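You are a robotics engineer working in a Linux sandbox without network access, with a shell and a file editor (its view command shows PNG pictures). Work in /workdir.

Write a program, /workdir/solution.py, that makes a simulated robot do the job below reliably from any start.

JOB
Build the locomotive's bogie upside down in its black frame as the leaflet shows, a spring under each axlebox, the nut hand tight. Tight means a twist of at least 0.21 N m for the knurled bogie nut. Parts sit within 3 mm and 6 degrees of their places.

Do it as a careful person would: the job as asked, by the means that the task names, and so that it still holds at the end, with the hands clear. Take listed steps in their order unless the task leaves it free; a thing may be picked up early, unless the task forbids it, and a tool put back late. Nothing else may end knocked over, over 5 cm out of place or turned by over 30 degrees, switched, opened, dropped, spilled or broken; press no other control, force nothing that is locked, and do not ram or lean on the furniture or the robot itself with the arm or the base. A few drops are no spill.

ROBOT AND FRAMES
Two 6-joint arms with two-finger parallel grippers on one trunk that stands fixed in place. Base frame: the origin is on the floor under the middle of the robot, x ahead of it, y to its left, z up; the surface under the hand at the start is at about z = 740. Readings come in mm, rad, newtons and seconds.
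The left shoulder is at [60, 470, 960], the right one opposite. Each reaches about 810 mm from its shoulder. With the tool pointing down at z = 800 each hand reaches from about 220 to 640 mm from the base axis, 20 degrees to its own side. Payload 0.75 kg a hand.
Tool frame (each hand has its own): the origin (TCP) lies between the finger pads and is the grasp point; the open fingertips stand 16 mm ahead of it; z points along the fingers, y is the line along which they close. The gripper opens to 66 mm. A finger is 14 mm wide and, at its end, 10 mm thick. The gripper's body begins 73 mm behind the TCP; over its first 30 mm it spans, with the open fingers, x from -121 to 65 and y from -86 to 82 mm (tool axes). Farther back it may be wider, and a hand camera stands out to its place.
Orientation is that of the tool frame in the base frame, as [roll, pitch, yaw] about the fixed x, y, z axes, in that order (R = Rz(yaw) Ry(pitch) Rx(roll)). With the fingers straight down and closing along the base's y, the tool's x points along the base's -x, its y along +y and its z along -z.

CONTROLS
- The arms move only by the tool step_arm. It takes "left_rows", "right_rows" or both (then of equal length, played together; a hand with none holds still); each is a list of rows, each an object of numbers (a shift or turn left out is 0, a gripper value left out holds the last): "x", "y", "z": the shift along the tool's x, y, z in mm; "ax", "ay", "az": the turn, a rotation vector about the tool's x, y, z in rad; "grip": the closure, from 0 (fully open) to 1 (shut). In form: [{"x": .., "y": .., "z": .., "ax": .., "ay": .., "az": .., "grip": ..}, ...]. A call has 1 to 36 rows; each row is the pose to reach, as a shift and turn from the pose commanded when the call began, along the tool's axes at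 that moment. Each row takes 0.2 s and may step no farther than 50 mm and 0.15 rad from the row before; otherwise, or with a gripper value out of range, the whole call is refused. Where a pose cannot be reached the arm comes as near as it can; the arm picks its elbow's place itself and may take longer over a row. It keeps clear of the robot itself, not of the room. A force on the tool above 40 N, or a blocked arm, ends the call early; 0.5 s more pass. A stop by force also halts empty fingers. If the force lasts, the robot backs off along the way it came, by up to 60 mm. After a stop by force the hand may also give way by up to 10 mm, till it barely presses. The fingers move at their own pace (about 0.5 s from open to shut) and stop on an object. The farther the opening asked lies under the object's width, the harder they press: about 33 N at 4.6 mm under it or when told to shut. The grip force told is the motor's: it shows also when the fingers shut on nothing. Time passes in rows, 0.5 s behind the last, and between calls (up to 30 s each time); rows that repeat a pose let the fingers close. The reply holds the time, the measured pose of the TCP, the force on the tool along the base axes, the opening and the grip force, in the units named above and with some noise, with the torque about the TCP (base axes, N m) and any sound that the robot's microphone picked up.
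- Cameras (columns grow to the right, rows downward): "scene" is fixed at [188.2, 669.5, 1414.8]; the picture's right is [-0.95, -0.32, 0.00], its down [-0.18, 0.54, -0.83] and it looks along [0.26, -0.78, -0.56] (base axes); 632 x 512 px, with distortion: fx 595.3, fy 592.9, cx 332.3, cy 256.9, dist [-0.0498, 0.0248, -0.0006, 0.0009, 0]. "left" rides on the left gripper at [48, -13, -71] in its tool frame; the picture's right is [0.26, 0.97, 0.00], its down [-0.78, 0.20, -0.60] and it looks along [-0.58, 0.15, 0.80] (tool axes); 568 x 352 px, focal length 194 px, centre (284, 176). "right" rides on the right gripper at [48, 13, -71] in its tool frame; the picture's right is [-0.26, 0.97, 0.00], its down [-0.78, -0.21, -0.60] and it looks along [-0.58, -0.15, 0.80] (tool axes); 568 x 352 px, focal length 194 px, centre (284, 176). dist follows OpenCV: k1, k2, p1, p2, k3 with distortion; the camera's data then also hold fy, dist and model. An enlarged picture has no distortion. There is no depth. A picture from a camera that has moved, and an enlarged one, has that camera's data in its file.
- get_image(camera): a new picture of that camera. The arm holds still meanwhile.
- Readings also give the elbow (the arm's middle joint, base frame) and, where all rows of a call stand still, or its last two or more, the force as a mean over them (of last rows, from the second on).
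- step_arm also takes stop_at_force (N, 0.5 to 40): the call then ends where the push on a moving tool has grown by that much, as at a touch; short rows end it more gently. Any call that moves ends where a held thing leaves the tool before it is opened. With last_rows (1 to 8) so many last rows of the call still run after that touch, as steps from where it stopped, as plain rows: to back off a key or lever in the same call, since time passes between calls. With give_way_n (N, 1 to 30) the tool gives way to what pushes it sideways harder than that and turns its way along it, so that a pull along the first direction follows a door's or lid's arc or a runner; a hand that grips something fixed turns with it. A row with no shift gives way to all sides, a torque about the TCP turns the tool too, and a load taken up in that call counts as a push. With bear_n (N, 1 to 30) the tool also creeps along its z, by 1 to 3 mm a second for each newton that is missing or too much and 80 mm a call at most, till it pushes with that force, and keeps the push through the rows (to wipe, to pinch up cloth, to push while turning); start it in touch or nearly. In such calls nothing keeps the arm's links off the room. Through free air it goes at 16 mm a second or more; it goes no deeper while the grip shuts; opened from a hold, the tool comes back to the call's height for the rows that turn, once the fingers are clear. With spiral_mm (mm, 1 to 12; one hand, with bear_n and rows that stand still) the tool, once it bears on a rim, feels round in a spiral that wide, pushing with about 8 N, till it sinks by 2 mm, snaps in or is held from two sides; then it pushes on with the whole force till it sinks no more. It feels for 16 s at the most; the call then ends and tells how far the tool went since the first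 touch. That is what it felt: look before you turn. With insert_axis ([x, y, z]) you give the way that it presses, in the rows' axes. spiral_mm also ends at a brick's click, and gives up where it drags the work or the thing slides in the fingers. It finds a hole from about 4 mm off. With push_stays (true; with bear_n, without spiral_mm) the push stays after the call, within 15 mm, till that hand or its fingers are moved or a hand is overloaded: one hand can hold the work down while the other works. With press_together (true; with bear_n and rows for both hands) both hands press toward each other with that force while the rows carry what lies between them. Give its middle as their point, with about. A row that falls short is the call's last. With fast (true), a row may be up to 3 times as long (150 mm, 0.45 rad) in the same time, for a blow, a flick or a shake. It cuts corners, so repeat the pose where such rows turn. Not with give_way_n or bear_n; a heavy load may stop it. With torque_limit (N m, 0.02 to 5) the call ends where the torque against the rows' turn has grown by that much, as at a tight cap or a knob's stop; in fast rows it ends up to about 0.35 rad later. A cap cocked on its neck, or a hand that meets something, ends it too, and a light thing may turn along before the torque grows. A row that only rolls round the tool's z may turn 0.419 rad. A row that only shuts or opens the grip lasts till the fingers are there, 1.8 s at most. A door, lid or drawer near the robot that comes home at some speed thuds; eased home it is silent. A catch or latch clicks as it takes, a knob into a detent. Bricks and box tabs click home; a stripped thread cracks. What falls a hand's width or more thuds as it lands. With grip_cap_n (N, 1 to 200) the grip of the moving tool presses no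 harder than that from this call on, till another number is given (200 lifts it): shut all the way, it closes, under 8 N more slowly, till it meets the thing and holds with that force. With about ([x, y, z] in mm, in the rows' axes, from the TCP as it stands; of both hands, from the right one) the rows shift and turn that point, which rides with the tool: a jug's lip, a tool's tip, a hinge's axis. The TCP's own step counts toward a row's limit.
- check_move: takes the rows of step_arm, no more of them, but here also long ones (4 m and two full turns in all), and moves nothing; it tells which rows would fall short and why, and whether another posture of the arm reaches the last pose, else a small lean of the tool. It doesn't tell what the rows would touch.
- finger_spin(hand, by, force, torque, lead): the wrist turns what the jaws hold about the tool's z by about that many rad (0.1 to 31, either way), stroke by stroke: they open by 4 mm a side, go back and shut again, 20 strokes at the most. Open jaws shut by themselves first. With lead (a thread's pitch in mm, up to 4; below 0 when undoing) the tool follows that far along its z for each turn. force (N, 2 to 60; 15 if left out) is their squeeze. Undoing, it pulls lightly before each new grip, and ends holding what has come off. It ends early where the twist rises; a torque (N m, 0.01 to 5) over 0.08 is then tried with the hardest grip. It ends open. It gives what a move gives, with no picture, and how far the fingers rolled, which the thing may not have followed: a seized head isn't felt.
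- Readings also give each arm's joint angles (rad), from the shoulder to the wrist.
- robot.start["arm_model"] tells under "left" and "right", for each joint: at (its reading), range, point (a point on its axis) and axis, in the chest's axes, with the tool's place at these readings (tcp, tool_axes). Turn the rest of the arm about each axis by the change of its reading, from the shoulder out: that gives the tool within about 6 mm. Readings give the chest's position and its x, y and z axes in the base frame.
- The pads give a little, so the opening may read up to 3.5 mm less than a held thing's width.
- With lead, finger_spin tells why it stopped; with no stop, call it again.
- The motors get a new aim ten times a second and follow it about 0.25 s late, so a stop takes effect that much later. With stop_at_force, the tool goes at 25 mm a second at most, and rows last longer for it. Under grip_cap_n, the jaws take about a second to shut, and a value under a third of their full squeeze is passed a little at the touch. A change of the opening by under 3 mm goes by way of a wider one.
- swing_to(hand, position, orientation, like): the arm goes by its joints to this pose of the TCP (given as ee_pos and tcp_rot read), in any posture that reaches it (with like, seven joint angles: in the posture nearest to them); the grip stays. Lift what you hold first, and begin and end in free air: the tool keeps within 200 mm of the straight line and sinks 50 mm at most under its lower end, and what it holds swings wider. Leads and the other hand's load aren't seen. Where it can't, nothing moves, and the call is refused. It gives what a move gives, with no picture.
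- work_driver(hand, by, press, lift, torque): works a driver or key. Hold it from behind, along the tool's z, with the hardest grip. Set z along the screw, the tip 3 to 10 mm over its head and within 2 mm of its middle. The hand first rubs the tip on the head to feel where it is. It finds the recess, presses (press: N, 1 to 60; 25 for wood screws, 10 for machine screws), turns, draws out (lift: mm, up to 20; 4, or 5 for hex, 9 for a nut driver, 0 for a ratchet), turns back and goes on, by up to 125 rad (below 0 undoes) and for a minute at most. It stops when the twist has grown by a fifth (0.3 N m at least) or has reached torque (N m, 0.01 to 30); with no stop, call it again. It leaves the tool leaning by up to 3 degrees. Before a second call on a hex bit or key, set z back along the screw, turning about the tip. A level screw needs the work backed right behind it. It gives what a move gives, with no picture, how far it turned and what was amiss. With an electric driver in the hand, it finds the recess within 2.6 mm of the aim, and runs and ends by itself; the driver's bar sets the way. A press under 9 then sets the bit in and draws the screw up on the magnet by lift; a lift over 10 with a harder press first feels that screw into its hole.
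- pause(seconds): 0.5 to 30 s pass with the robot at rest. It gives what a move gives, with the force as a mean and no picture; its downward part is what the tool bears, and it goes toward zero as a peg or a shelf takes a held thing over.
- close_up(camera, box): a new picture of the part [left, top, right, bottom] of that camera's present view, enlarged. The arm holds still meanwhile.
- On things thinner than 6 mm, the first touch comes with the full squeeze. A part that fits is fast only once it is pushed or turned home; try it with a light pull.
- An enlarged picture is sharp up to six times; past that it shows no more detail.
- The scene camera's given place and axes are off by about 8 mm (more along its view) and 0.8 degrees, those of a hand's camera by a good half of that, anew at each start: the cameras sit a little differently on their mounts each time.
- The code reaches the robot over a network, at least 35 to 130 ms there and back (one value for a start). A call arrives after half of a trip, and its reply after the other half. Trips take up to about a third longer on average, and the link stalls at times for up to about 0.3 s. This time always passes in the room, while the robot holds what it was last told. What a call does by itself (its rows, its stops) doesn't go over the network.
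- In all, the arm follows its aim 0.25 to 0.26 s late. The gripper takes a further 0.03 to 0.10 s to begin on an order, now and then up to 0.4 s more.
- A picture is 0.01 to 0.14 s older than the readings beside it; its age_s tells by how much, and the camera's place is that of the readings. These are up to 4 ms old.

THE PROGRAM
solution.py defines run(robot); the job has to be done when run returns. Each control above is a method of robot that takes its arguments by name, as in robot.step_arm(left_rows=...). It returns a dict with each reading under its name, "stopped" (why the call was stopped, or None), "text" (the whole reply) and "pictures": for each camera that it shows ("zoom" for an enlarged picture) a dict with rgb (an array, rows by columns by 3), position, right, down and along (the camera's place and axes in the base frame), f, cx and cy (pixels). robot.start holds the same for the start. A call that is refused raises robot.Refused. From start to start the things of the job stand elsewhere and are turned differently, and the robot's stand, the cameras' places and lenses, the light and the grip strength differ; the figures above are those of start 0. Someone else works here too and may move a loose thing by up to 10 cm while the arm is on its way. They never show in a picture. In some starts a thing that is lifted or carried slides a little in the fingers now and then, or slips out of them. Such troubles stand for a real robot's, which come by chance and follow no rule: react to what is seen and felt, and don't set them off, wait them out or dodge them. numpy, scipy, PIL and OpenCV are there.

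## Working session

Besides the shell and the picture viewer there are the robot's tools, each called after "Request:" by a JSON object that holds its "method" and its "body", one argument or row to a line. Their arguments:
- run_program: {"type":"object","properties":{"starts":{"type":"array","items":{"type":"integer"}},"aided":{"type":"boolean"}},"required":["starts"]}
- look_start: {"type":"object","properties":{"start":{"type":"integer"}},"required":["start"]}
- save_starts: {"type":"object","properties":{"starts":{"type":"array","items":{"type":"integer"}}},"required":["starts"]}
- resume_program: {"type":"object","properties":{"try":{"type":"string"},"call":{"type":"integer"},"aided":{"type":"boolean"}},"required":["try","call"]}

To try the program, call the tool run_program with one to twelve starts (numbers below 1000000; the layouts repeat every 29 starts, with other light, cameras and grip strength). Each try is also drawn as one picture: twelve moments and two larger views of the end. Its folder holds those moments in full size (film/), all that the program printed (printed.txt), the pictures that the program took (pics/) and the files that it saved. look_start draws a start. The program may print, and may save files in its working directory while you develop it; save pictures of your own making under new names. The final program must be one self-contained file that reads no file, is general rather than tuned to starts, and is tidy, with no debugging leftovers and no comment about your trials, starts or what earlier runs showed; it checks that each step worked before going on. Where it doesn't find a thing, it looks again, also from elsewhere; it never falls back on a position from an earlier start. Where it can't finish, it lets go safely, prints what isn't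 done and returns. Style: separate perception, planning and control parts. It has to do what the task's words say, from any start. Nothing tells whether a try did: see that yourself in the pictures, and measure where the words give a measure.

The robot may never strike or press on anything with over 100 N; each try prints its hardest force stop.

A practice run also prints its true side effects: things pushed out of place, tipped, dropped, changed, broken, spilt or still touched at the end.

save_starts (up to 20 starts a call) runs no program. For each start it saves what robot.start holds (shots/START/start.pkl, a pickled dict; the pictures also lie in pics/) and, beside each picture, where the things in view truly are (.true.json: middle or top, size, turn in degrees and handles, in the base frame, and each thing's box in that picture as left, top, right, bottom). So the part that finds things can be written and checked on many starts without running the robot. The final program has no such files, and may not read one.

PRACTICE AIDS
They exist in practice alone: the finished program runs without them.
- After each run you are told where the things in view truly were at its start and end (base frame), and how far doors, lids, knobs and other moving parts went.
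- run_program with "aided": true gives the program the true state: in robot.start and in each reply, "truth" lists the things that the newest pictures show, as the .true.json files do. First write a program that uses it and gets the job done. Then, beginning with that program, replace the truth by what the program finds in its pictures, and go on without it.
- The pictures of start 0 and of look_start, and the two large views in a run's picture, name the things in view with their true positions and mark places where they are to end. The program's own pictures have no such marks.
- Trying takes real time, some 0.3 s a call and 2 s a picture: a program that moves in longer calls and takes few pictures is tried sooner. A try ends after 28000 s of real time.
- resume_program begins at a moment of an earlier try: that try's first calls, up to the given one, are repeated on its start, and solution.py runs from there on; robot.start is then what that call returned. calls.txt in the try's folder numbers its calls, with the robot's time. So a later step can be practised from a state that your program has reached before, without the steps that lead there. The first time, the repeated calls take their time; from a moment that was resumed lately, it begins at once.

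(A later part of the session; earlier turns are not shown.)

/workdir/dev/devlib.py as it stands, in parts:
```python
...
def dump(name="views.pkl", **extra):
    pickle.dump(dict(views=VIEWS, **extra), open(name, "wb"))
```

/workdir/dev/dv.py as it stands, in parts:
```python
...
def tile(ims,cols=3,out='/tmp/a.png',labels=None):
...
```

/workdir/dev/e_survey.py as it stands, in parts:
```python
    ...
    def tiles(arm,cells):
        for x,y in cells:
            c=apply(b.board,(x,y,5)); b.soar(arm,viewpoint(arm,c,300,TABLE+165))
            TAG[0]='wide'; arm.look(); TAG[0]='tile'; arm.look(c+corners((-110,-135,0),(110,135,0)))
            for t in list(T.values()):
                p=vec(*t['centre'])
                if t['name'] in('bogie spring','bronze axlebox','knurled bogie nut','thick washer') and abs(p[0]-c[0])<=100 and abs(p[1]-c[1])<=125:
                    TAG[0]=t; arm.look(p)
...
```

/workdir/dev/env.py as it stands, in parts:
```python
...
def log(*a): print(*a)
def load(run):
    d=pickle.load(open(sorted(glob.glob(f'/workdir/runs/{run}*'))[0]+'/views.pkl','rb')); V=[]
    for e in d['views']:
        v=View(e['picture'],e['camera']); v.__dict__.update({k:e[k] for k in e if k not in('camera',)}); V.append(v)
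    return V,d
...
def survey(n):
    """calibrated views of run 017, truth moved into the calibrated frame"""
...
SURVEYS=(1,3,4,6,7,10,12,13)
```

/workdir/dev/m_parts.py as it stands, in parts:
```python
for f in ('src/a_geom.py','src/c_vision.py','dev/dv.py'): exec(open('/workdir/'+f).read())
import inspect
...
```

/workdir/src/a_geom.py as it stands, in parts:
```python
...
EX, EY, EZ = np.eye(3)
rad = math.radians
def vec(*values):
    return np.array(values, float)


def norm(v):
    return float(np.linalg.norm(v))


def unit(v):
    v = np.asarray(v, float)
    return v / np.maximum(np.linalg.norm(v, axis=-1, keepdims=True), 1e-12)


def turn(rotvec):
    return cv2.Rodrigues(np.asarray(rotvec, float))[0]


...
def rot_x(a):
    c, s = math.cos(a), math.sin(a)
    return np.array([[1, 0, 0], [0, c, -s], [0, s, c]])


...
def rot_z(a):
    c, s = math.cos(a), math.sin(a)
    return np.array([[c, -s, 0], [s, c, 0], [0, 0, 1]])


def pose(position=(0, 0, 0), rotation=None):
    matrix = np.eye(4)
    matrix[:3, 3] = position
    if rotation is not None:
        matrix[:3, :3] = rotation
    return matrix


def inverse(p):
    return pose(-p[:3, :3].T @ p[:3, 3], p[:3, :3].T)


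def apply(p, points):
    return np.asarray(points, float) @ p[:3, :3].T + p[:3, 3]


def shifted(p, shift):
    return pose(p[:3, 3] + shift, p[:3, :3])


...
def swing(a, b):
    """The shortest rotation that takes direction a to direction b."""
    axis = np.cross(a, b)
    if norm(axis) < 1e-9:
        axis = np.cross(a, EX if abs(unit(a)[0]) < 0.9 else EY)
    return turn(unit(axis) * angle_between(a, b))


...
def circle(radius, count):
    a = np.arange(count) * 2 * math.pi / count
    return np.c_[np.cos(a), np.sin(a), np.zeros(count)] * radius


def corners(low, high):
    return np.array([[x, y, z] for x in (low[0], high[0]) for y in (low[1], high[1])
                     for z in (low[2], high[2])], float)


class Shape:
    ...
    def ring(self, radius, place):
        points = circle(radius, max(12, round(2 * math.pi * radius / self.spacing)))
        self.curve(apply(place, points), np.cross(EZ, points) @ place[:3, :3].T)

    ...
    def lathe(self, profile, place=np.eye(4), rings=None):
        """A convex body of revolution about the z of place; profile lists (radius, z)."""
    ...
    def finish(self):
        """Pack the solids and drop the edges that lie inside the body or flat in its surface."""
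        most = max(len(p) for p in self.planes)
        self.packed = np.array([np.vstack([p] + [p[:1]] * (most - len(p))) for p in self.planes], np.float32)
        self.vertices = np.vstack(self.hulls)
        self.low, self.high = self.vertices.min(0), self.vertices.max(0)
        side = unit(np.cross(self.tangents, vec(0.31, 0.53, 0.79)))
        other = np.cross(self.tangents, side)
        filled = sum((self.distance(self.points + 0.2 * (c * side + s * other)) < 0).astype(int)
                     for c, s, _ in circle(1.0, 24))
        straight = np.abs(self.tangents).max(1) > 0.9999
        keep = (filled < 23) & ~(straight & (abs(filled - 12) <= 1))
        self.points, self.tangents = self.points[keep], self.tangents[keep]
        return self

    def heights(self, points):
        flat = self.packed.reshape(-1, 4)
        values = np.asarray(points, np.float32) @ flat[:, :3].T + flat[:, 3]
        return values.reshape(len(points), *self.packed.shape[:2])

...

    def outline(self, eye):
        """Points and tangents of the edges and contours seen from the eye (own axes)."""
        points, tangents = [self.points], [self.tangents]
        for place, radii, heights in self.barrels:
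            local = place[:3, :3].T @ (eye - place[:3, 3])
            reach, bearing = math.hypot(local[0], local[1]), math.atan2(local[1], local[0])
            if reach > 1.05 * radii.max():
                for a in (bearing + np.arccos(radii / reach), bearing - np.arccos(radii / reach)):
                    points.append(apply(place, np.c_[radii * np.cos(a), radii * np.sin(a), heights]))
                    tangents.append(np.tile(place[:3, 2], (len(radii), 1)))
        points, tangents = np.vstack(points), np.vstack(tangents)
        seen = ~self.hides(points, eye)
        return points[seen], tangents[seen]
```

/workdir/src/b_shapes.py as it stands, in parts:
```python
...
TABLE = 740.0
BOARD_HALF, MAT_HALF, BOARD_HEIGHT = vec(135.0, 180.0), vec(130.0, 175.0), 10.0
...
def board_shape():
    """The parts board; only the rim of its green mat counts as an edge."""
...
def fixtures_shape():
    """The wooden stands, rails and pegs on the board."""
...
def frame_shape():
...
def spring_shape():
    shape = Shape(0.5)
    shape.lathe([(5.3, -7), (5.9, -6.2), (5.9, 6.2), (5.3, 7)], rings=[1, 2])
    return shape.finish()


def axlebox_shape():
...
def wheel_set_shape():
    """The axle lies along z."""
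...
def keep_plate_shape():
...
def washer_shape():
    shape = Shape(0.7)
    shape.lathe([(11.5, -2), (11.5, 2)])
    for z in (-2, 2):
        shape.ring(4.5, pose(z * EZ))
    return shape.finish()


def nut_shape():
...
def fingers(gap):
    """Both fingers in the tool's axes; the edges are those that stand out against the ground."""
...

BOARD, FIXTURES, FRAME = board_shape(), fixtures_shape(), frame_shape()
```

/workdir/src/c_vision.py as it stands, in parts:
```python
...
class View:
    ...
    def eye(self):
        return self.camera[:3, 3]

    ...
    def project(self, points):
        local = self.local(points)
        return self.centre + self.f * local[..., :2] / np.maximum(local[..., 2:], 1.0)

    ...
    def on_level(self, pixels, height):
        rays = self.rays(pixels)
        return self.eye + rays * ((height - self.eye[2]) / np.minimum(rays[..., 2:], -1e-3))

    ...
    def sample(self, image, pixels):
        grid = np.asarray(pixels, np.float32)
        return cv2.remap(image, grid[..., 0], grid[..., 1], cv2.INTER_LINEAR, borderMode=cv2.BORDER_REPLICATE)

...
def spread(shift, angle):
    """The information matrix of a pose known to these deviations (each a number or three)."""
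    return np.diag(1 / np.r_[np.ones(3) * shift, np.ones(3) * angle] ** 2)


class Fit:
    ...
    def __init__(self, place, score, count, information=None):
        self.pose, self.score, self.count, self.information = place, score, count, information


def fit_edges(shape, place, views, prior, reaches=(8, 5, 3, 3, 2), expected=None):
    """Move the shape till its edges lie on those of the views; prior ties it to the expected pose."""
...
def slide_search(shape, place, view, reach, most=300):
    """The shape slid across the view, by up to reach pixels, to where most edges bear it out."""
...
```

View /tmp/a.png

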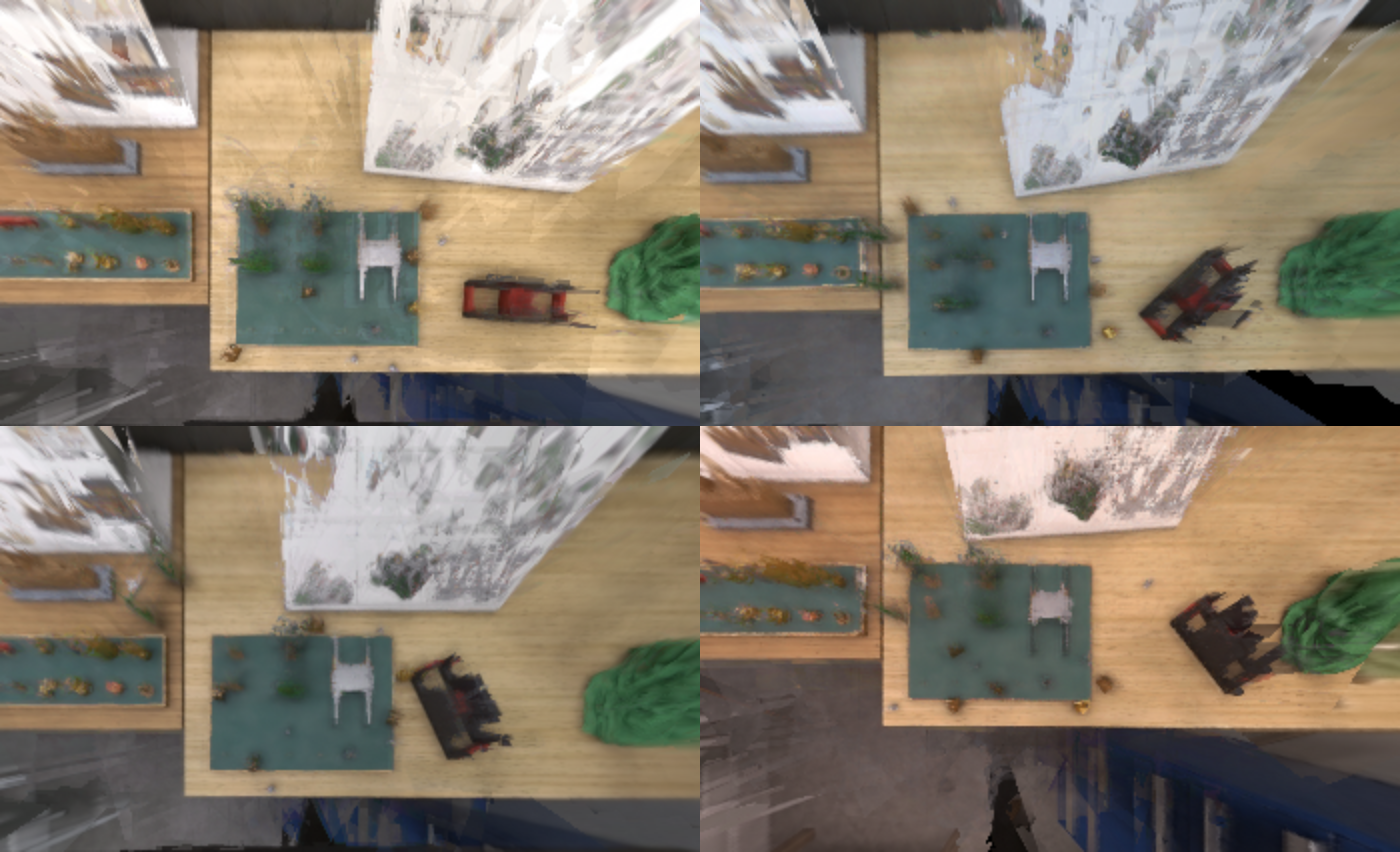

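```bash
cd /workdir && python3 - <<'E'
s=open('src/a_geom.py').read()
old=s[s.index("    def heights(self, points):"):s.index("    def outline(self, eye):")]
new='''    def heights(self, points, chosen=slice(None)):
        """Each point's height over each plane of each chosen solid, as [plane, solid, point]."""
        planes = self.packed[:self.plane_counts[chosen].max(), chosen]
        flat = planes.reshape(-1, 4)
        return (flat[:, :3] @ np.asarray(points, np.float32).T + flat[:, 3:]).reshape(*planes.shape[:2], -1)

    def distance(self, points):
        """A lower bound of each point's distance from the body (below zero inside)."""
        return self.heights(points).max(0).min(0)

    def hides(self, points, eye, grown=-SKIN):
        """Which of the points the body hides from the eye."""
        rays, offsets = unit(points - eye), self.middles - eye
        apart = np.arccos(np.clip((rays @ unit(offsets).T).max(0, initial=-1), -1, 1))
        chosen = apart < np.arcsin(np.minimum((self.radii + 1) / np.linalg.norm(offsets, axis=1), 1)) + 0.01
        if not chosen.any():
            return np.zeros(len(points), bool)
        start = self.heights(points, chosen) - grown
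        slope = self.heights([eye], chosen) - grown - start
        with np.errstate(divide="ignore", invalid="ignore"):
            share = -start / slope
        enter = np.where(slope < 0, share, 0).max(0)
        leave = np.where(slope >= 0, share, 1).min(0)
        return (np.minimum(leave, 1) > np.maximum(enter, 0)).any(0)

'''
s=s.replace(old,new)
s=s.replace('''        most = max(len(p) for p in self.planes)
        self.packed = np.array([np.vstack([p] + [p[:1]] * (most - len(p))) for p in self.planes], np.float32)
        self.vertices = np.vstack(self.hulls)
        self.low, self.high = self.vertices.min(0), self.vertices.max(0)
''','''        self.plane_counts = np.array([len(p) for p in self.planes])
        self.packed = np.stack([np.resize(p, (self.plane_counts.max(), 4)) for p in self.planes], 1).astype(np.float32)
        self.middles = np.array([hull.mean(0) for hull in self.hulls])
        self.radii = np.array([np.linalg.norm(hull - hull.mean(0), axis=1).max() for hull in self.hulls])
        self.vertices = np.vstack(self.hulls)
        self.low, self.high = self.vertices.min(0), self.vertices.max(0)
        self.box_corners, self.radius = corners(self.low, self.high), np.linalg.norm(self.vertices, axis=1).max()
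''')
open('src/a_geom.py','w').write(s)
s=open('src/b_shapes.py').read()
s=s.replace('''    shape.lathe([(5.3, -7), (5.9, -6.2), (5.9, 6.2), (5.3, 7)], rings=[1, 2])
''','''    shape.lathe([(5.3, -7), (5.9, -6.2), (5.9, 6.2), (5.3, 7)], rings=[1, 2])
    for z in (-6.8, 6.8):
        shape.ring(4.3, pose(z * EZ))
''').replace("BOARD, FIXTURES, FRAME = board_shape(), fixtures_shape(), frame_shape()","BOARD, FIXTURES = board_shape(), fixtures_shape()")
s+='''

class Kind:
    """A sort of part.

    rests lists the ways it can lie, the wanted one first: the part's axis that then points up, and
    the span of turns on the table that look different. twins are the turns that leave it the same.
    """

    def __init__(self, name, shape, count, rests, twins):
        self.name, self.shape, self.count, self.rests = name, shape, count, rests
        self.twins = np.array([pose(rotation=twin) for twin in twins])

    def lying(self, up, yaw):
        return rot_z(yaw) @ swing(up, EZ)

    def rest_of(self, place):
        """The index of the rest that the pose is nearest to, the part's axis for it, and the tilt from it."""
        ups = np.array([self.twins[:, :3, :3] @ up for up, _ in self.rests])
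        level = ups @ place[2, :3]
        index, twin = np.unravel_index(level.argmax(), level.shape)
        return index, ups[index, twin], math.acos(min(1.0, level[index, twin]))


HALF, WHOLE = math.pi, 2 * math.pi
TWOFOLD = [np.eye(3), rot_z(HALF)]
ROUND = [rot_z(rad(a)) for a in range(0, 360, 15)]
ROUND_BOTH_WAYS = ROUND + [twin @ rot_x(HALF) for twin in ROUND]

FRAME = Kind("frame", frame_shape(), 1, [(EZ, HALF)], TWOFOLD)
SPRING = Kind("spring", spring_shape(), 4, [(EZ, 0), (EX, HALF)], ROUND_BOTH_WAYS)
AXLEBOX = Kind("axlebox", axlebox_shape(), 4, [(EZ, HALF), (EY, WHOLE), (EX, WHOLE), (-EZ, HALF)], TWOFOLD)
WHEEL_SET = Kind("wheel set", wheel_set_shape(), 2, [(EX, HALF), (EZ, 0)], ROUND_BOTH_WAYS)
KEEP_PLATE = Kind("keep plate", keep_plate_shape(), 1, [(EZ, HALF), (-EZ, HALF)], TWOFOLD)
WASHER = Kind("washer", washer_shape(), 1, [(EZ, 0)], ROUND_BOTH_WAYS)
NUT = Kind("nut", nut_shape(), 1, [(EZ, 0), (EX, WHOLE), (-EZ, 0)], ROUND)
LARGE, SMALL = (FRAME, WHEEL_SET, KEEP_PLATE), (SPRING, AXLEBOX, WASHER, NUT)
'''
open('src/b_shapes.py','w').write(s)
E
cat > src/d_scene.py <<'E'

# ======================================================================================
# Perception: the table, and the parts on it
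# ======================================================================================

GRID_LOW, CELL = vec(120.0, -760.0), 2.0
GRID = np.dstack(np.meshgrid(np.arange(GRID_LOW[0], 940, CELL), np.arange(GRID_LOW[1], 640, CELL), indexing="ij"))


def at(grid, points):
    """The values of a map of the table under the points."""
    cells = ((np.asarray(points)[..., :2] - GRID_LOW) / CELL + 0.5).astype(np.int32)
    return grid[np.clip(cells[..., 0], 0, grid.shape[0] - 1), np.clip(cells[..., 1], 0, grid.shape[1] - 1)]


def disc(radius):
    return cv2.getStructuringElement(cv2.MORPH_ELLIPSE, (2 * round(radius) + 1,) * 2)


def patches(mask, least):
    """The connected patches of the mask that have at least so many cells: their mask and middles."""
    _, labels, stats, middles = cv2.connectedComponentsWithStats(mask.astype(np.uint8))
    large = [index for index in np.argsort(-stats[:, cv2.CC_STAT_AREA])
             if index and stats[index, cv2.CC_STAT_AREA] >= least]
    return np.isin(labels, large), middles[large]


def closed(mask, radius):
    return cv2.morphologyEx(mask.astype(np.uint8), cv2.MORPH_CLOSE, disc(radius)) > 0


def silhouettes(view, bodies, margin=0):
    """The pixels that the bodies (shape, pose) cover, widened by margin pixels."""
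    mask = np.zeros(view.rgb.shape[:2], np.uint8)
    for shape, place in bodies:
        for hull in shape.hulls:
            points = apply(place, hull)
            points = points[view.local(points)[:, 2] > 1]
            if len(points) > 2:
                cv2.fillConvexPoly(mask, cv2.convexHull(view.project(points).round().astype(np.int32)), 1)
    return cv2.dilate(mask, disc(margin)) > 0


def own_fingers(view):
    return [(fingers(round(view.gap)), view.tool)]


class Ground:
    """The table top as many wide views show it: the board, bare wood, and what stands about."""

    LEAFLET_SLOPE, LEAFLET_TOP, OTHER_PARTS_TOP, CLOTH_TOP = 2.1, 280.0, 122.0, 78.0

    def __init__(self, board, views):
        self.board = board
        outside = self.beyond_board(GRID)
        tone = self.mosaic(views)
        red, green, blue = np.moveaxis(tone - np.median(tone[outside < -15], 0), -1, 0)
        wood = (red - blue > 0.45) & (red - green > 0.15) & (green > -0.15)
        table = patches(closed(wood | (outside < 5), 40 / CELL), 100000 / CELL ** 2)[0]
        paper = patches((blue > 0.4) & (red - blue < 0.5) & (outside > 12), 12000 / CELL ** 2)[0]
        depth = np.cumsum(np.maximum.accumulate(paper, 0), 0) * CELL
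        self.clutter = np.minimum(self.LEAFLET_SLOPE * depth + 10, self.LEAFLET_TOP) * (depth > 0)
        greenish = (red - green < 0.1) & (green > -0.3) & (outside > 20)
        for tint, top, rim in ((np.abs(green - blue) < 0.12, self.OTHER_PARTS_TOP, 16), (green - blue > 0.15, self.CLOTH_TOP, 0)):
            area = closed(patches(greenish & tint, 6000 / CELL ** 2)[0], 40 / CELL).astype(np.uint8)
            self.clutter = np.maximum(self.clutter, np.maximum(top * cv2.erode(area, disc(rim / CELL)), BOARD_HEIGHT * area))
        self.open = table & (self.clutter == 0)
        self.room = cv2.distanceTransform(self.open.astype(np.uint8), cv2.DIST_L2, 3) * CELL

    @staticmethod
    def mosaic(views):
        points = np.dstack([GRID[::2, ::2], np.full(GRID[::2, ::2].shape[:2], TABLE + 2)])
        layers = []
        for view in views:
            pixels = view.project(points)
            clear = np.pad(~silhouettes(view, own_fingers(view), 8)[2:-2, 2:-2], 2).astype(np.float32)
            layers.append(np.where(view.sample(clear, pixels)[..., None] > 0.9, view.sample(view.tone, pixels), np.inf))
        layers = np.sort(layers, 0)
        middle = np.take_along_axis(layers, np.isfinite(layers).sum(0, keepdims=True) // 2, 0)[0]
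        return cv2.resize(np.nan_to_num(middle, posinf=0), GRID.shape[1::-1], interpolation=cv2.INTER_NEAREST)

    def beyond_board(self, points):
        """How far outside the board's outline the points lie (below zero: on it)."""
        return (np.abs((points[..., :2] - self.board[:2, 3]) @ self.board[:2, :2]) - BOARD_HALF).max(-1)

    def level(self, points):
        return TABLE + BOARD_HEIGHT * (self.beyond_board(points) < 0)

    def downhill(self, point):
        """The outward direction of the board's nearest edge."""
        local = apply(inverse(self.board), point)[:2]
        axis = np.argmax(np.abs(local) - BOARD_HALF)
        return self.board[:3, axis] * np.sign(local[axis])

    def float_of(self, shape, place):
        """How high the shape hangs over the table and the board."""
        points = apply(place, shape.vertices)
        return float((points[:, 2] - self.level(points)).min())

    def lay(self, shape, place, eye):
        """The pose moved along the line of sight till the shape lies on the ground."""
        ray = unit(place[:3, 3] - eye)
        lowest = apply(place, shape.vertices)[:, 2].min()
        options = [shifted(place, ray * (TABLE + height - lowest) / min(ray[2], -0.2)) for height in (0, BOARD_HEIGHT)]
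        return min(options, key=lambda p: abs(self.float_of(shape, p)) + 0.01 * norm(p[:3, 3] - place[:3, 3]))


def tints(view):
    """How red (below zero: green) and how steely each pixel is, against the view's wood and mat."""
    red, green, blue = np.moveaxis(view.tone, -1, 0)
    steel = blue - green + 0.68 * (red - green)
    return red + blue - 2 * green, steel - np.median(steel[green > np.median(green) - 0.3])


def busy_spots(view, explained, distance):
    """Pixels around which strong edges run in several directions: something small lies there."""
    scale = view.f / distance
    gx, gy = cv2.Sobel(view.tone, -1, 1, 0) / 8, cv2.Sobel(view.tone, -1, 0, 1) / 8
    power = (gx * gx + gy * gy).sum(2)
    weight = ~explained * power ** 2 / (power + 0.06 ** 2) ** 3
    xx, xy, yy = (cv2.GaussianBlur((a * b).sum(2) * weight, (0, 0), 5 * scale) for a, b in ((gx, gx), (gx, gy), (gy, gy)))
    busy, spots = xx + yy - np.sqrt((xx - yy) ** 2 + 4 * xy ** 2), []
    while busy.max() > 0.09:
        v, u = np.unravel_index(busy.argmax(), busy.shape)
        spots.append(vec(u, v))
        cv2.circle(busy, (int(u), int(v)), round(13 * scale), 0, -1)
    return spots
E
cat > /tmp/t3.py <<'E'
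exec(open('/workdir/dev/env.py').read())
ims=[]
for n in SURVEYS:
    V,B,T,A=survey(n); t=time.time(); G=Ground(B,[v for v in V if v.f<200 and v.tag=='cal']); print(n,time.time()-t)
    M=(np.exp(G.mosaic([v for v in V if v.f<200 and v.tag=='cal']))-25).clip(0,255).astype(np.uint8).copy()
    for m,c in ((G.open,(0,0,255)),(G.clutter>0,(255,0,0)),(G.clutter>100,(255,255,0))):
        cv2.drawContours(M,cv2.findContours(m.astype(np.uint8),cv2.RETR_LIST,cv2.CHAIN_APPROX_NONE)[0],-1,c,2)
    ims.append(cv2.resize(M[::-1,::-1],None,fx=.7,fy=.7,interpolation=cv2.INTER_AREA))
tile(ims,3)
E
python3 /tmp/t3.py
```

```text
1 1.1213805675506592
3 0.3254728317260742
4 0.2690603733062744
6 0.28652453422546387
7 0.29190945625305176
10 0.5460810661315918
12 0.46286630630493164
13 0.284254789352417
```

View /tmp/a.png

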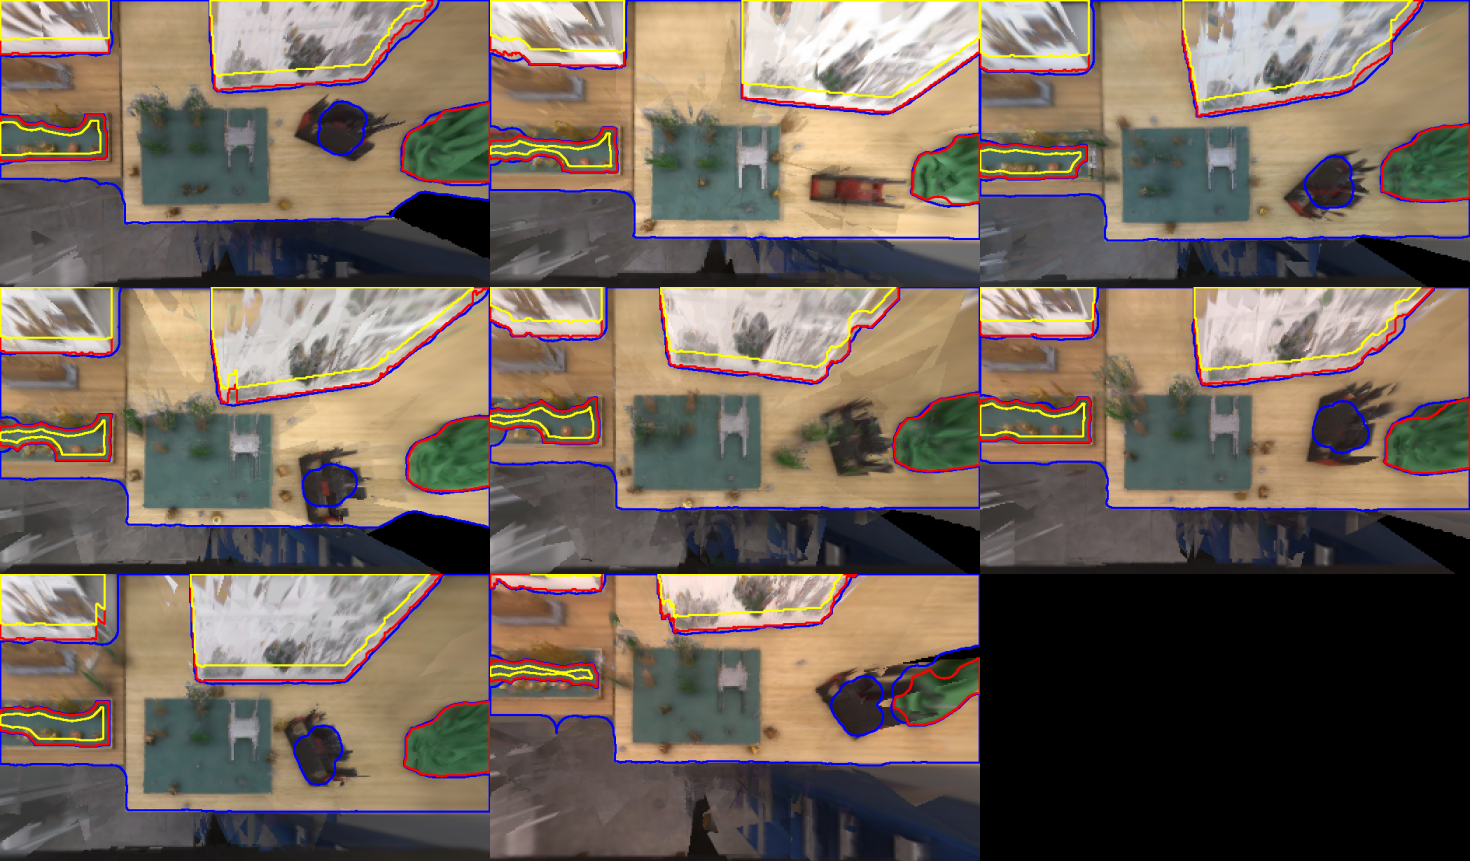

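```bash
cd /workdir && python3 - <<'E'
s=open('src/d_scene.py').read()
old=s[s.index("    def __init__(self, board, views):"):s.index("    def beyond_board")]
new='''    def __init__(self, board, views):
        self.board = board
        outside = self.beyond_board(GRID)
        red, green, blue = np.moveaxis(self.mosaic(views), -1, 0)
        wood = patches((red - blue > 0.4) & (red - green > 0.15) & (green > -0.15), 3000 / CELL ** 2)[0]
        table = cv2.morphologyEx(wood.astype(np.uint8), cv2.MORPH_CLOSE, np.ones((1, round(400 / CELL) + 1)))
        paper = patches((blue > 0.35) & (red - blue < 0.45) & (outside > 12), 12000 / CELL ** 2)[0]
        depth = np.cumsum(np.maximum.accumulate(closed(paper, 14 / CELL), 0), 0) * CELL
        self.clutter = np.minimum(self.LEAFLET_SLOPE * depth + 10, self.LEAFLET_TOP) * (depth > 0)
        greenish = (red - green < 0.09) & (green > -0.3) & (outside > 30) & (depth == 0)
        cloth = closed(patches(greenish & (green - blue > 0.15), 4000 / CELL ** 2)[0], 20 / CELL)
        mat = patches(greenish & (np.abs(green - blue) < 0.1) & ~cloth, 400 / CELL ** 2)[0]
        other_board = np.zeros(mat.shape, np.uint8)
        for outline in cv2.findContours(closed(mat, 25 / CELL).astype(np.uint8), cv2.RETR_EXTERNAL, cv2.CHAIN_APPROX_NONE)[0]:
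            if cv2.contourArea(outline) > 8000 / CELL ** 2:
                cv2.fillConvexPoly(other_board, cv2.boxPoints(cv2.minAreaRect(outline)).astype(np.int32), 1)
        self.clutter = np.max([self.clutter, self.CLOTH_TOP * cloth, BOARD_HEIGHT * cv2.dilate(other_board, disc(3)),
                               self.OTHER_PARTS_TOP * cv2.erode(other_board, disc(18 / CELL))], 0)
        self.open = (np.maximum.accumulate(table, 0) > 0) & (self.clutter == 0)
        self.room = cv2.distanceTransform(self.open.astype(np.uint8), cv2.DIST_L2, 3) * CELL

    def mosaic(self, views):
        """The median colour of each spot of the table, as a log ratio to the colour of the mat."""
        points = np.dstack([GRID[::2, ::2], np.full(GRID[::2, ::2].shape[:2], TABLE + 4)])
        on_mat, layers = self.beyond_board(points) < -15, []
        for view in views:
            pixels = view.project(points)
            clear = np.pad(~silhouettes(view, own_fingers(view), 8)[2:-2, 2:-2], 2).astype(np.float32)
            seen, tone = view.sample(clear, pixels) > 0.9, view.sample(view.tone, pixels)
            if (seen & on_mat).sum() > 800:
                layers.append(np.where(seen[..., None], tone - np.median(tone[seen & on_mat], 0), np.inf))
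        layers = np.sort(layers, 0)
        middle = np.take_along_axis(layers, np.isfinite(layers).sum(0, keepdims=True) // 2, 0)[0]
        return cv2.resize(np.nan_to_num(middle, posinf=-2), GRID.shape[1::-1], interpolation=cv2.INTER_NEAREST)

'''
s=s.replace(old,new)
open('src/d_scene.py','w').write(s)
t=open('/tmp/t3.py').read().replace("(np.exp(G.mosaic([v for v in V if v.f<200 and v.tag=='cal']))-25)","(np.exp(G.mosaic([v for v in V if v.f<200 and v.tag=='cal']))*[90,115,112]-25)").replace("print(n,time.time()-t)","")
open('/tmp/t3.py','w').write(t.replace("fx=.7,fy=.7","fx=.5,fy=.5").replace("tile(ims,3)","tile(ims,4)"))
E
python3 /tmp/t3.py
```

```text
(no output)
```

View /tmp/a.png

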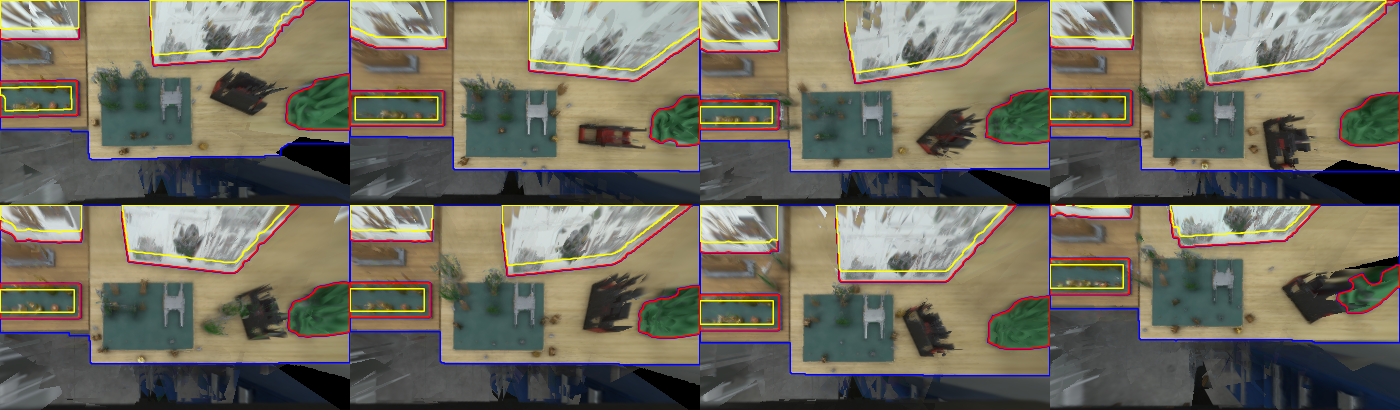

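```bash
cd /workdir && cat >> src/d_scene.py <<'E'


class Part:
    """One thing on the table, with its latest fit."""

    def __init__(self, kind, fit):
        self.kind, self.pose, self.score = kind, fit.pose, fit.score
        self.fitted = False

    @property
    def body(self):
        return self.kind.shape, self.pose

    @property
    def middle(self):
        return self.pose[:3, 3]

    @property
    def box(self):
        return apply(self.pose, 1.15 * self.kind.shape.box_corners)


LYING_FLAT, ANY_POSE = spread((15, 15, 0.7), (0.015, 0.015, 0.3)), spread((15, 15, 4), 0.25)


def levelled(kind, place):
    up = place[:3, :3] @ kind.rest_of(place)[1]
    return pose(place[:3, 3], swing(up, EZ) @ place[:3, :3])


def fit_lying(kind, place, views, ground, reaches):
    """Fit the part as lying flat on the ground, unless the pictures clearly show it otherwise."""
    shape, eye = kind.shape, views[-1].eye
    free = fit_edges(shape, place, views, ANY_POSE, reaches)
    flat = fit_edges(shape, ground.lay(shape, levelled(kind, free.pose), eye), views, LYING_FLAT, reaches[-3:])
    flat.flat = abs(ground.float_of(shape, flat.pose)) < 3 and flat.score > free.score - 0.06
    return flat if flat.flat else free


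def guesses_at(kind, view, pixel, ground, rests, tilts=(0,)):
    """Poses of the part in these rests, at all turns, that put its middle at the pixel."""
    spot = view.on_level(pixel, TABLE + 15)
    hinge = np.cross(EZ, ground.downhill(spot))
    return [ground.lay(kind.shape, pose(spot, turn(tilt * hinge) @ kind.lying(up, yaw)), view.eye)
            for tilt in tilts for up, span in rests for yaw in np.arange(0, span + 0.01, rad(12.5))]


def likeliest(kind, guesses, view, ground, reach, tries=3):
    """The best fit that the guesses lead to, when each may be off by reach (mm)."""
    pixels = reach * view.f / norm(guesses[0][:3, 3] - view.eye)
    slid = sorted((slide_search(kind.shape, guess, view, pixels, 120) for guess in guesses),
                  key=lambda fit: -fit.score * min(1.0, fit.count / 40))
    fits = [fit_lying(kind, ground.lay(kind.shape, fit.pose, view.eye), [view], ground, (4, 3, 3, 2, 2)) for fit in slid[:tries]]
    return max(fits, key=lambda fit: fit.score)


def steel_share(view, kind, place):
    inside = silhouettes(view, [(kind.shape, place)])
    return float((tints(view)[1][inside] > 0.07).mean()) if inside.any() else 0.0
E
python3 - <<'E'
s=open('/workdir/src/c_vision.py').read()
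s=s.replace("""        self.pose, self.score, self.count, self.information = place, score, count, information
""","""        self.pose, self.score, self.count, self.information = place, score, count, information
        self.flat = False
""")
open('/workdir/src/c_vision.py','w').write(s)
E
cat >> dev/env.py <<'E'
KIND={'bogie frame':FRAME,'bogie spring':SPRING,'bronze axlebox':AXLEBOX,'wheel set':WHEEL_SET,'keep plate':KEEP_PLATE,'thick washer':WASHER,'knurled bogie nut':NUT}
E
cat > /tmp/t4.py <<'E'
exec(open('/workdir/dev/env.py').read())
import sys
for n in map(int,sys.argv[1:]):
    V,B,T,A=survey(n); G=Ground(B,[v for v in V if v.f<200 and v.tag=='cal']); t0=time.time(); out=[]
    for v in V:
        if v.tag!='wide': continue
        red,steel=tints(v); own=silhouettes(v,own_fingers(v),4)
        for kind,mask,area,h,anchors in ((FRAME,red>0.33,300,18,[(0,0,0),(88,0,0),(-88,0,0)]),(WHEEL_SET,red<-0.75,150,45,[(0,0,47),(0,0,-47)]),(KEEP_PLATE,(steel>0.08)&(v.tone[...,1]>np.median(v.tone[...,1])-0.1),2200,22,[(0,0,0)])):
            seeds=[p for p in patches(closed(mask&~own,1),area*0.3)[1] if at(G.open,v.on_level(p,TABLE+h)) and norm(v.on_level(p,TABLE+h)-v.eye)<480][:4]
            for p in seeds:
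                spot=v.on_level(p,TABLE+h)
                gs=[pose(spot-R@vec(*a),R) for R in (kind.lying(kind.rests[0][0],y) for y in np.arange(0,HALF,rad(9))) for a in anchors]
                if kind is FRAME: gs=[shifted(g,(TABLE-g[2,3])*EZ) for g in gs]
                f=likeliest(kind,gs,v,G,25,2)
                d=min([(norm(t['p']-f.pose[:3,3]-(39*EZ if kind is FRAME else 0))) for t in T if KIND.get(t['name']) is kind]+[999])
                out.append((kind.name,f.score,f.count,d))
    print(n,'%.1fs'%(time.time()-t0))
    for k in LARGE: print('  ',k.name,' '.join('%.2f/%d:%.0f'%o[1:] for o in sorted(out,key=lambda o:-o[1]) if o[0]==k.name))
E
python3 /tmp/t4.py 1 3 4 6 7 10 12 13
```

```text
1 16.5s
   frame 0.78/1045:1 0.78/1045:1 0.76/750:1 0.74/1292:2 0.74/951:3 0.74/951:3 0.55/158:75 0.42/1036:6
   wheel set 0.68/714:5 0.68/714:5 0.64/750:5 0.64/750:5 0.64/512:4 0.63/395:5 0.60/190:35 0.60/482:4 0.59/400:4 0.35/185:628 0.26/126:612
   keep plate 0.89/461:1 0.85/824:2 0.77/437:14 0.47/619:26 0.46/782:597 0.46/856:235 0.42/582:180 0.29/538:108 0.29/877:181
3 12.1s
   frame 0.80/1520:1 0.80/1520:1 0.78/1516:1 0.78/1523:1 0.78/1523:1
   wheel set 0.87/35:53 0.72/54:29 0.62/766:4 0.62/766:4 0.62/713:5 0.62/707:5 0.59/388:2 0.54/432:3 0.51/406:8 0.48/384:8 0.47/119:631 0.40/149:702 0.37/691:660
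   keep plate 0.91/408:1 0.86/940:1 0.79/505:13 0.43/857:582 0.38/939:234 0.38/582:20 0.37/578:236 0.32/709:161 0.30/655:287 0.24/789:69 0.21/853:166
4 12.6s
   frame 0.81/511:3 0.79/1586:1 0.79/1586:1 0.78/1394:3 0.78/1394:3 0.78/1394:3
   wheel set 0.68/299:4 0.68/293:2 0.61/398:3 0.57/768:3 0.57/768:3 0.57/364:1 0.55/294:7 0.54/265:2 0.50/370:21 0.36/370:679 0.34/740:680 0.31/701:651 0.30/685:693 0.28/738:636
   keep plate 0.91/409:1 0.85/942:2 0.77/503:15 0.55/941:307 0.49/638:308 0.37/796:599 0.29/591:226 0.26/448:160
6 12.9s
   frame 0.78/1546:1 0.78/1546:1 0.77/1433:0 0.77/1433:0 0.77/1433:0
   wheel set 0.80/199:5 0.63/682:5 0.62/682:5 0.61/201:7 0.60/431:3 0.57/382:8 0.56/744:4 0.56/743:5 0.56/663:2 0.54/668:2 0.53/747:3 0.44/108:634 0.41/348:619
   keep plate 0.89/410:1 0.86/942:2 0.81/502:13 0.48/570:20 0.45/857:581 0.37/859:309 0.29/754:72 0.25/853:253 0.23/855:168
7 9.6s
   frame 0.72/1394:3 0.71/1397:3 0.70/630:3 0.35/412:124 0.32/669:8
   wheel set 0.62/152:5 0.61/239:1 0.60/747:2 0.59/747:2 0.55/329:1 0.55/329:1 0.48/561:3 0.41/272:5 0.34/101:348 0.26/762:328 0.25/136:10
   keep plate 0.81/457:3 0.78/442:15 0.76/907:1 0.68/445:12 0.41/839:600 0.28/436:240 0.26/856:185 0.23/909:242 0.22/691:129
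10 14.3s
   frame 0.83/859:1 0.83/859:1 0.78/1082:1 0.78/1082:1 0.75/1417:2 0.74/1470:2
   wheel set 0.62/744:6 0.62/741:3 0.61/751:5 0.61/751:5 0.61/492:4 0.55/441:13 0.52/704:5 0.50/250:4 0.49/387:9 0.48/362:92 0.48/708:8 0.42/555:20 0.30/656:632 0.30/143:610 0.28/240:601
   keep plate 0.90/453:1 0.86/824:1 0.80/455:14 0.46/571:20 0.39/809:601 0.36/571:178 0.30/761:293 0.27/899:72
12 13.5s
   frame 0.81/498:1 0.78/1288:3 0.78/1294:3 0.75/1521:1 0.75/1521:1 0.75/1521:1 0.71/474:2
   wheel set 0.58/634:5 0.57/634:5 0.57/670:2 0.53/431:3 0.51/624:6 0.51/625:6 0.50/345:97 0.41/119:626 0.40/309:633 0.39/8:26 0.39/140:702 0.27/165:678 0.25/743:624 0.20/578:597
   keep plate 0.88/409:1 0.82/942:2 0.76/502:13 0.40/590:29 0.38/835:598 0.30/676:448 0.27/583:159 0.27/447:407 0.22/877:74
13 10.9s
   frame 0.82/778:3 0.81/1481:4 0.81/1481:4 0.81/1481:4 0.78/432:4
   wheel set 0.68/729:6 0.67/732:6 0.66/646:3 0.66/646:3 0.64/361:8 0.64/633:4 0.57/454:3 0.57/474:2 0.49/598:5 0.49/771:4 0.38/149:628 0.22/130:601
   keep plate 0.86/568:1 0.85/820:1 0.74/536:15 0.47/510:50 0.44/837:360 0.44/822:602 0.40/610:322 0.35/593:187
```

```bash
cd /workdir && python3 - <<'E'
s=open('/workdir/src/d_scene.py').read()
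s=s[:s.index("def steel_share")]
s+='''def hue(view, kind, place):
    """The share of the part's pixels that look like steel, and their yellowness."""
    inside = silhouettes(view, [(kind.shape, place)]) & ~silhouettes(view, [screen[:2] for screen in view.screens])
    if not inside.any():
        return 0.0
    return float((tints(view)[1][inside] > 0.06).mean())


def find_large(kind, view, ground, explained):
    """Fits of a frame, wheel set or keep plate at the unexplained patches of its colour."""
    red, steel = tints(view)
    light = view.tone[..., 1] > np.median(view.tone[..., 1]) - 0.1
    mask, least, height, anchors, score, count = {
        FRAME: (red > 0.33, 90, 18, (0 * EX, 88 * EX, -88 * EX), 0.62, 900),
        WHEEL_SET: (red < -0.75, 45, 45, (47 * EZ, -47 * EZ), 0.5, 550),
        KEEP_PLATE: ((steel > 0.08) & light, 600, 22, (0 * EX,), 0.68, 700)}[kind]
    for pixel in patches(closed(mask & ~explained, 1), least)[1][:6]:
        spot = view.on_level(pixel, TABLE + height)
        if at(ground.open, spot) and norm(spot - view.eye) < 520 and ground.beyond_board(spot) < 420:
            axes = [kind.lying(kind.rests[0][0], yaw) for yaw in np.arange(0, HALF, rad(9))]
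            fit = likeliest(kind, [pose(spot - a @ anchor, a) for a in axes for anchor in anchors], view, ground, 25, 2)
            if fit.score > score and fit.count > count:
                yield fit
'''
open('/workdir/src/d_scene.py','w').write(s)
E
cat > /tmp/t5.py <<'E'
exec(open('/workdir/dev/env.py').read())
import sys
res=[]
for n in map(int,sys.argv[1:]):
    V,B,T,A=survey(n); G=Ground(B,[v for v in V if v.f<200 and v.tag=='cal']); t0=time.time(); parts=[]
    for v in [v for v in V if v.f<200][::-1]:
        for kind in LARGE:
            if sum(p.kind is kind for p in parts)<kind.count:
                for f in find_large(kind,v,G,silhouettes(v,own_fingers(v)+[p.body for p in parts],4)):
                    if all(norm(p.middle-f.pose[:3,3])>40 for p in parts): parts.append(Part(kind,f))
    print(n,'%.1fs'%(time.time()-t0),[(p.kind.name,round(p.score,2),int(min([(norm(t['p']-p.middle-(39*EZ if p.kind is FRAME else 0))) for t in T if KIND.get(t['name']) is p.kind]+[999]))) for p in parts])
    t0=time.time(); k=0
    for iv,v in enumerate(V):
        if v.tag!='tile': continue
        d=norm(v.on_level(v.size/2,745)-v.eye); bodies=[p.body for p in parts]+[(FIXTURES,B)]
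        ex=silhouettes(v,bodies+own_fingers(v),3*v.f/d)
        v.screens=v.screens+[(s,p,0.5) for s,p in bodies+[(BOARD,B)]]
        for px in busy_spots(v,ex,d):
            spot=v.on_level(px,TABLE+15)
            if not at(G.open,spot): continue
            k+=1; tt=min(T,key=lambda t:norm(v.project(t['p'])-px)); near=norm(v.project(tt['p'])-px)*d/v.f
            row=dict(n=n,iv=iv,px=px,true=KIND.get(tt['name']) if near<22 else None,tilt=tt['tilt'],near=near,edge=G.beyond_board(spot),fits={})
            for kind in SMALL:
                for name,rests,tilts in (('u',kind.rests[:1],(0,)),('o',kind.rests[1:],(0,)),('t',kind.rests[:1],(0.3,0.6,0.85))):
                    if not rests or (name=='t' and (abs(row['edge'])>25 or kind in(SPRING,WASHER))): continue
                    f=likeliest(kind,guesses_at(kind,v,px,G,rests,tilts),v,G,{SPRING:8,WASHER:10}.get(kind,16),2)
                    row['fits'][kind.name[0]+name]=(f.score,f.count,hue(v,kind,f.pose),norm(f.pose[:3,3]-tt['p']),f.flat,f.pose)
            row['true']=row['true'].name if row['true'] in SMALL else '-'; res.append(row)
    print('  ',k,'spots %.1fs'%(time.time()-t0))
pickle.dump(res,open('/tmp/res%s.pkl'%sys.argv[1],'wb'))
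E
export OMP_NUM_THREADS=1; python3 /tmp/t5.py 1 3 4 6 > /tmp/o1 & python3 /tmp/t5.py 7 10 12 13 > /tmp/o2; wait; cat /tmp/o1 /tmp/o2
cat > /tmp/t6.py <<'E'
import pickle,numpy as np
R=pickle.load(open('/tmp/res1.pkl','rb'))+pickle.load(open('/tmp/res7.pkl','rb'))
for k in 'sawn':
    good=[];bad=[]
    for r in R:
        F=[f for n,f in r['fits'].items() if n[0]==k and f[1]>{'s':50,'a':200,'w':80,'n':80}[k]]
        if not F: continue
        f=max(F,key=lambda f:f[0]); (good if r['true'][0]==k and f[3]<8 else bad).append((f[0],f[2],r['true'][0],r['n']))
    print(k,'good',' '.join('%.2f/%.1f'%g[:2] for g in sorted(good)[:26]),len(good)); print(k,'bad ',' '.join('%.2f/%.1f%s'%g[:3] for g in sorted(bad)[::-1][:22]),len(bad))
E
python3 /tmp/t6.py
```

```text
1 3.6s [('frame', 0.74, 1), ('wheel set', 0.64, 4), ('keep plate', 0.85, 1), ('wheel set', 0.65, 6)]
   108 spots 100.8s
3 6.2s [('frame', 0.78, 0), ('wheel set', 0.62, 4), ('keep plate', 0.86, 0), ('wheel set', 0.56, 5)]
   96 spots 91.9s
4 5.9s [('frame', 0.78, 3), ('keep plate', 0.85, 1), ('wheel set', 0.64, 5), ('wheel set', 0.66, 2)]
   104 spots 101.1s
6 4.7s [('frame', 0.77, 0), ('wheel set', 0.56, 3), ('wheel set', 0.63, 5), ('keep plate', 0.86, 2)]
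   85 spots 82.1s
7 4.8s [('frame', 0.71, 2), ('wheel set', 0.6, 2), ('keep plate', 0.76, 1), ('wheel set', 0.55, 2)]
   77 spots 78.9s
10 4.9s [('frame', 0.78, 0), ('wheel set', 0.61, 5), ('keep plate', 0.86, 1), ('wheel set', 0.51, 7)]
   104 spots 98.4s
12 5.1s [('frame', 0.75, 0), ('wheel set', 0.58, 5), ('keep plate', 0.82, 1), ('wheel set', 0.51, 5)]
   109 spots 108.6s
13 5.1s [('frame', 0.81, 4), ('wheel set', 0.66, 3), ('keep plate', 0.85, 1), ('wheel set', 0.67, 6)]
   133 spots 124.4s
s good 0.34/0.7 0.39/0.7 0.41/0.0 0.42/0.9 0.44/0.9 0.45/0.7 0.46/0.0 0.46/0.7 0.48/0.9 0.49/0.3 0.50/0.5 0.50/0.0 0.52/0.8 0.52/0.8 0.52/0.4 0.52/0.4 0.53/0.6 0.53/0.0 0.53/0.7 0.53/0.6 0.54/0.9 0.54/0.9 0.55/0.8 0.55/0.8 0.55/0.0 0.55/0.7 136
s bad  0.82/0.1a 0.82/0.1a 0.80/0.0a 0.79/0.0- 0.79/0.0a 0.79/0.0a 0.78/0.0a 0.78/0.0a 0.78/0.0a 0.78/0.0a 0.77/0.0a 0.75/0.0a 0.75/1.0- 0.75/0.0- 0.74/0.0a 0.73/0.0a 0.72/0.8- 0.72/0.0a 0.72/1.0- 0.72/1.0- 0.71/0.0a 0.71/1.0s 667
a good 0.33/0.0 0.36/0.0 0.36/0.0 0.38/0.0 0.38/0.0 0.39/0.0 0.39/0.0 0.42/0.0 0.42/0.0 0.43/0.0 0.43/0.0 0.43/0.0 0.43/0.1 0.44/0.0 0.44/0.0 0.44/0.0 0.45/0.0 0.45/0.0 0.45/0.0 0.45/0.0 0.46/0.0 0.46/0.0 0.47/0.0 0.48/0.0 0.48/0.0 0.48/0.0 282
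a bad  0.75/0.0a 0.74/0.0- 0.74/0.0- 0.73/0.0- 0.71/0.0- 0.69/0.0- 0.67/0.0- 0.67/0.0- 0.66/0.0- 0.66/0.0- 0.66/0.0- 0.65/0.0- 0.64/0.9- 0.64/0.0- 0.62/0.0- 0.61/0.0- 0.61/0.0- 0.61/0.0- 0.61/0.0- 0.61/0.0a 0.59/1.0- 0.59/0.0- 520
w good  0
w bad  0.82/0.6- 0.70/0.9- 0.65/0.0n 0.60/0.0- 0.60/0.0- 0.59/1.0- 0.59/0.0- 0.58/0.0a 0.58/0.0a 0.56/0.7s 0.55/0.0a 0.54/1.0- 0.54/0.0a 0.54/0.0a 0.54/0.2- 0.53/0.0n 0.53/0.0n 0.53/0.9- 0.53/0.0a 0.53/0.0a 0.53/0.0a 0.53/0.0a 772
n good 0.53/0.0 0.62/0.0 0.62/0.0 0.62/0.0 0.62/0.0 0.64/0.0 0.64/0.0 0.64/0.0 0.64/0.0 0.64/0.0 0.64/0.0 0.72/0.0 0.72/0.0 0.72/0.0 0.73/0.0 0.80/0.2 0.80/0.2 0.84/0.0 0.84/0.0 0.84/0.0 0.88/0.0 0.89/0.0 0.95/0.0 0.95/0.0 0.95/0.0 25
n bad  0.97/0.4n 0.97/0.4n 0.96/0.0n 0.96/0.0n 0.96/0.0n 0.96/0.0n 0.91/0.0n 0.91/0.0n 0.91/0.0n 0.91/0.0n 0.90/0.0n 0.89/0.0- 0.89/0.0n 0.88/0.0n 0.88/0.0n 0.87/0.0- 0.85/1.0- 0.81/1.0- 0.81/0.0n 0.80/0.0n 0.80/0.0- 0.80/0.2- 784
```

```bash
cd /workdir && cat > /tmp/t7.py <<'E'
exec(open('/workdir/dev/env.py').read())
R=pickle.load(open('/tmp/res1.pkl','rb'))+pickle.load(open('/tmp/res7.pkl','rb'))
ims=[]
for n,pick in ((13,(0,2,3)),(10,(2,3,5))):
    V,B,T,A=survey(n); tiles=[i for i,v in enumerate(V) if v.tag=='tile']
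    for k in pick:
        iv=tiles[k]; v=V[iv]; im=v.rgb.copy()
        for r in R:
            if r['n']==n and r['iv']==iv: cv2.circle(im,tuple(r['px'].astype(int)),6,(255,0,0) if r['true']=='-' else (0,255,0),2)
        L=cv2.GaussianBlur(np.log(v.rgb.astype(np.float32)+4),(0,0),1.2); s=L[...,0]-L[...,2]
        red,steel=tints(v)
        ims+=[im,np.clip(s*170,0,255).astype(np.uint8),np.clip(np.dstack([steel*700,red*400+128,red*400+128]),0,255).astype(np.uint8)]
tile([cv2.resize(i,None,fx=.75,fy=.75,interpolation=cv2.INTER_AREA) for i in ims],3)
E
python3 /tmp/t7.py
```

```text
(no output)
```

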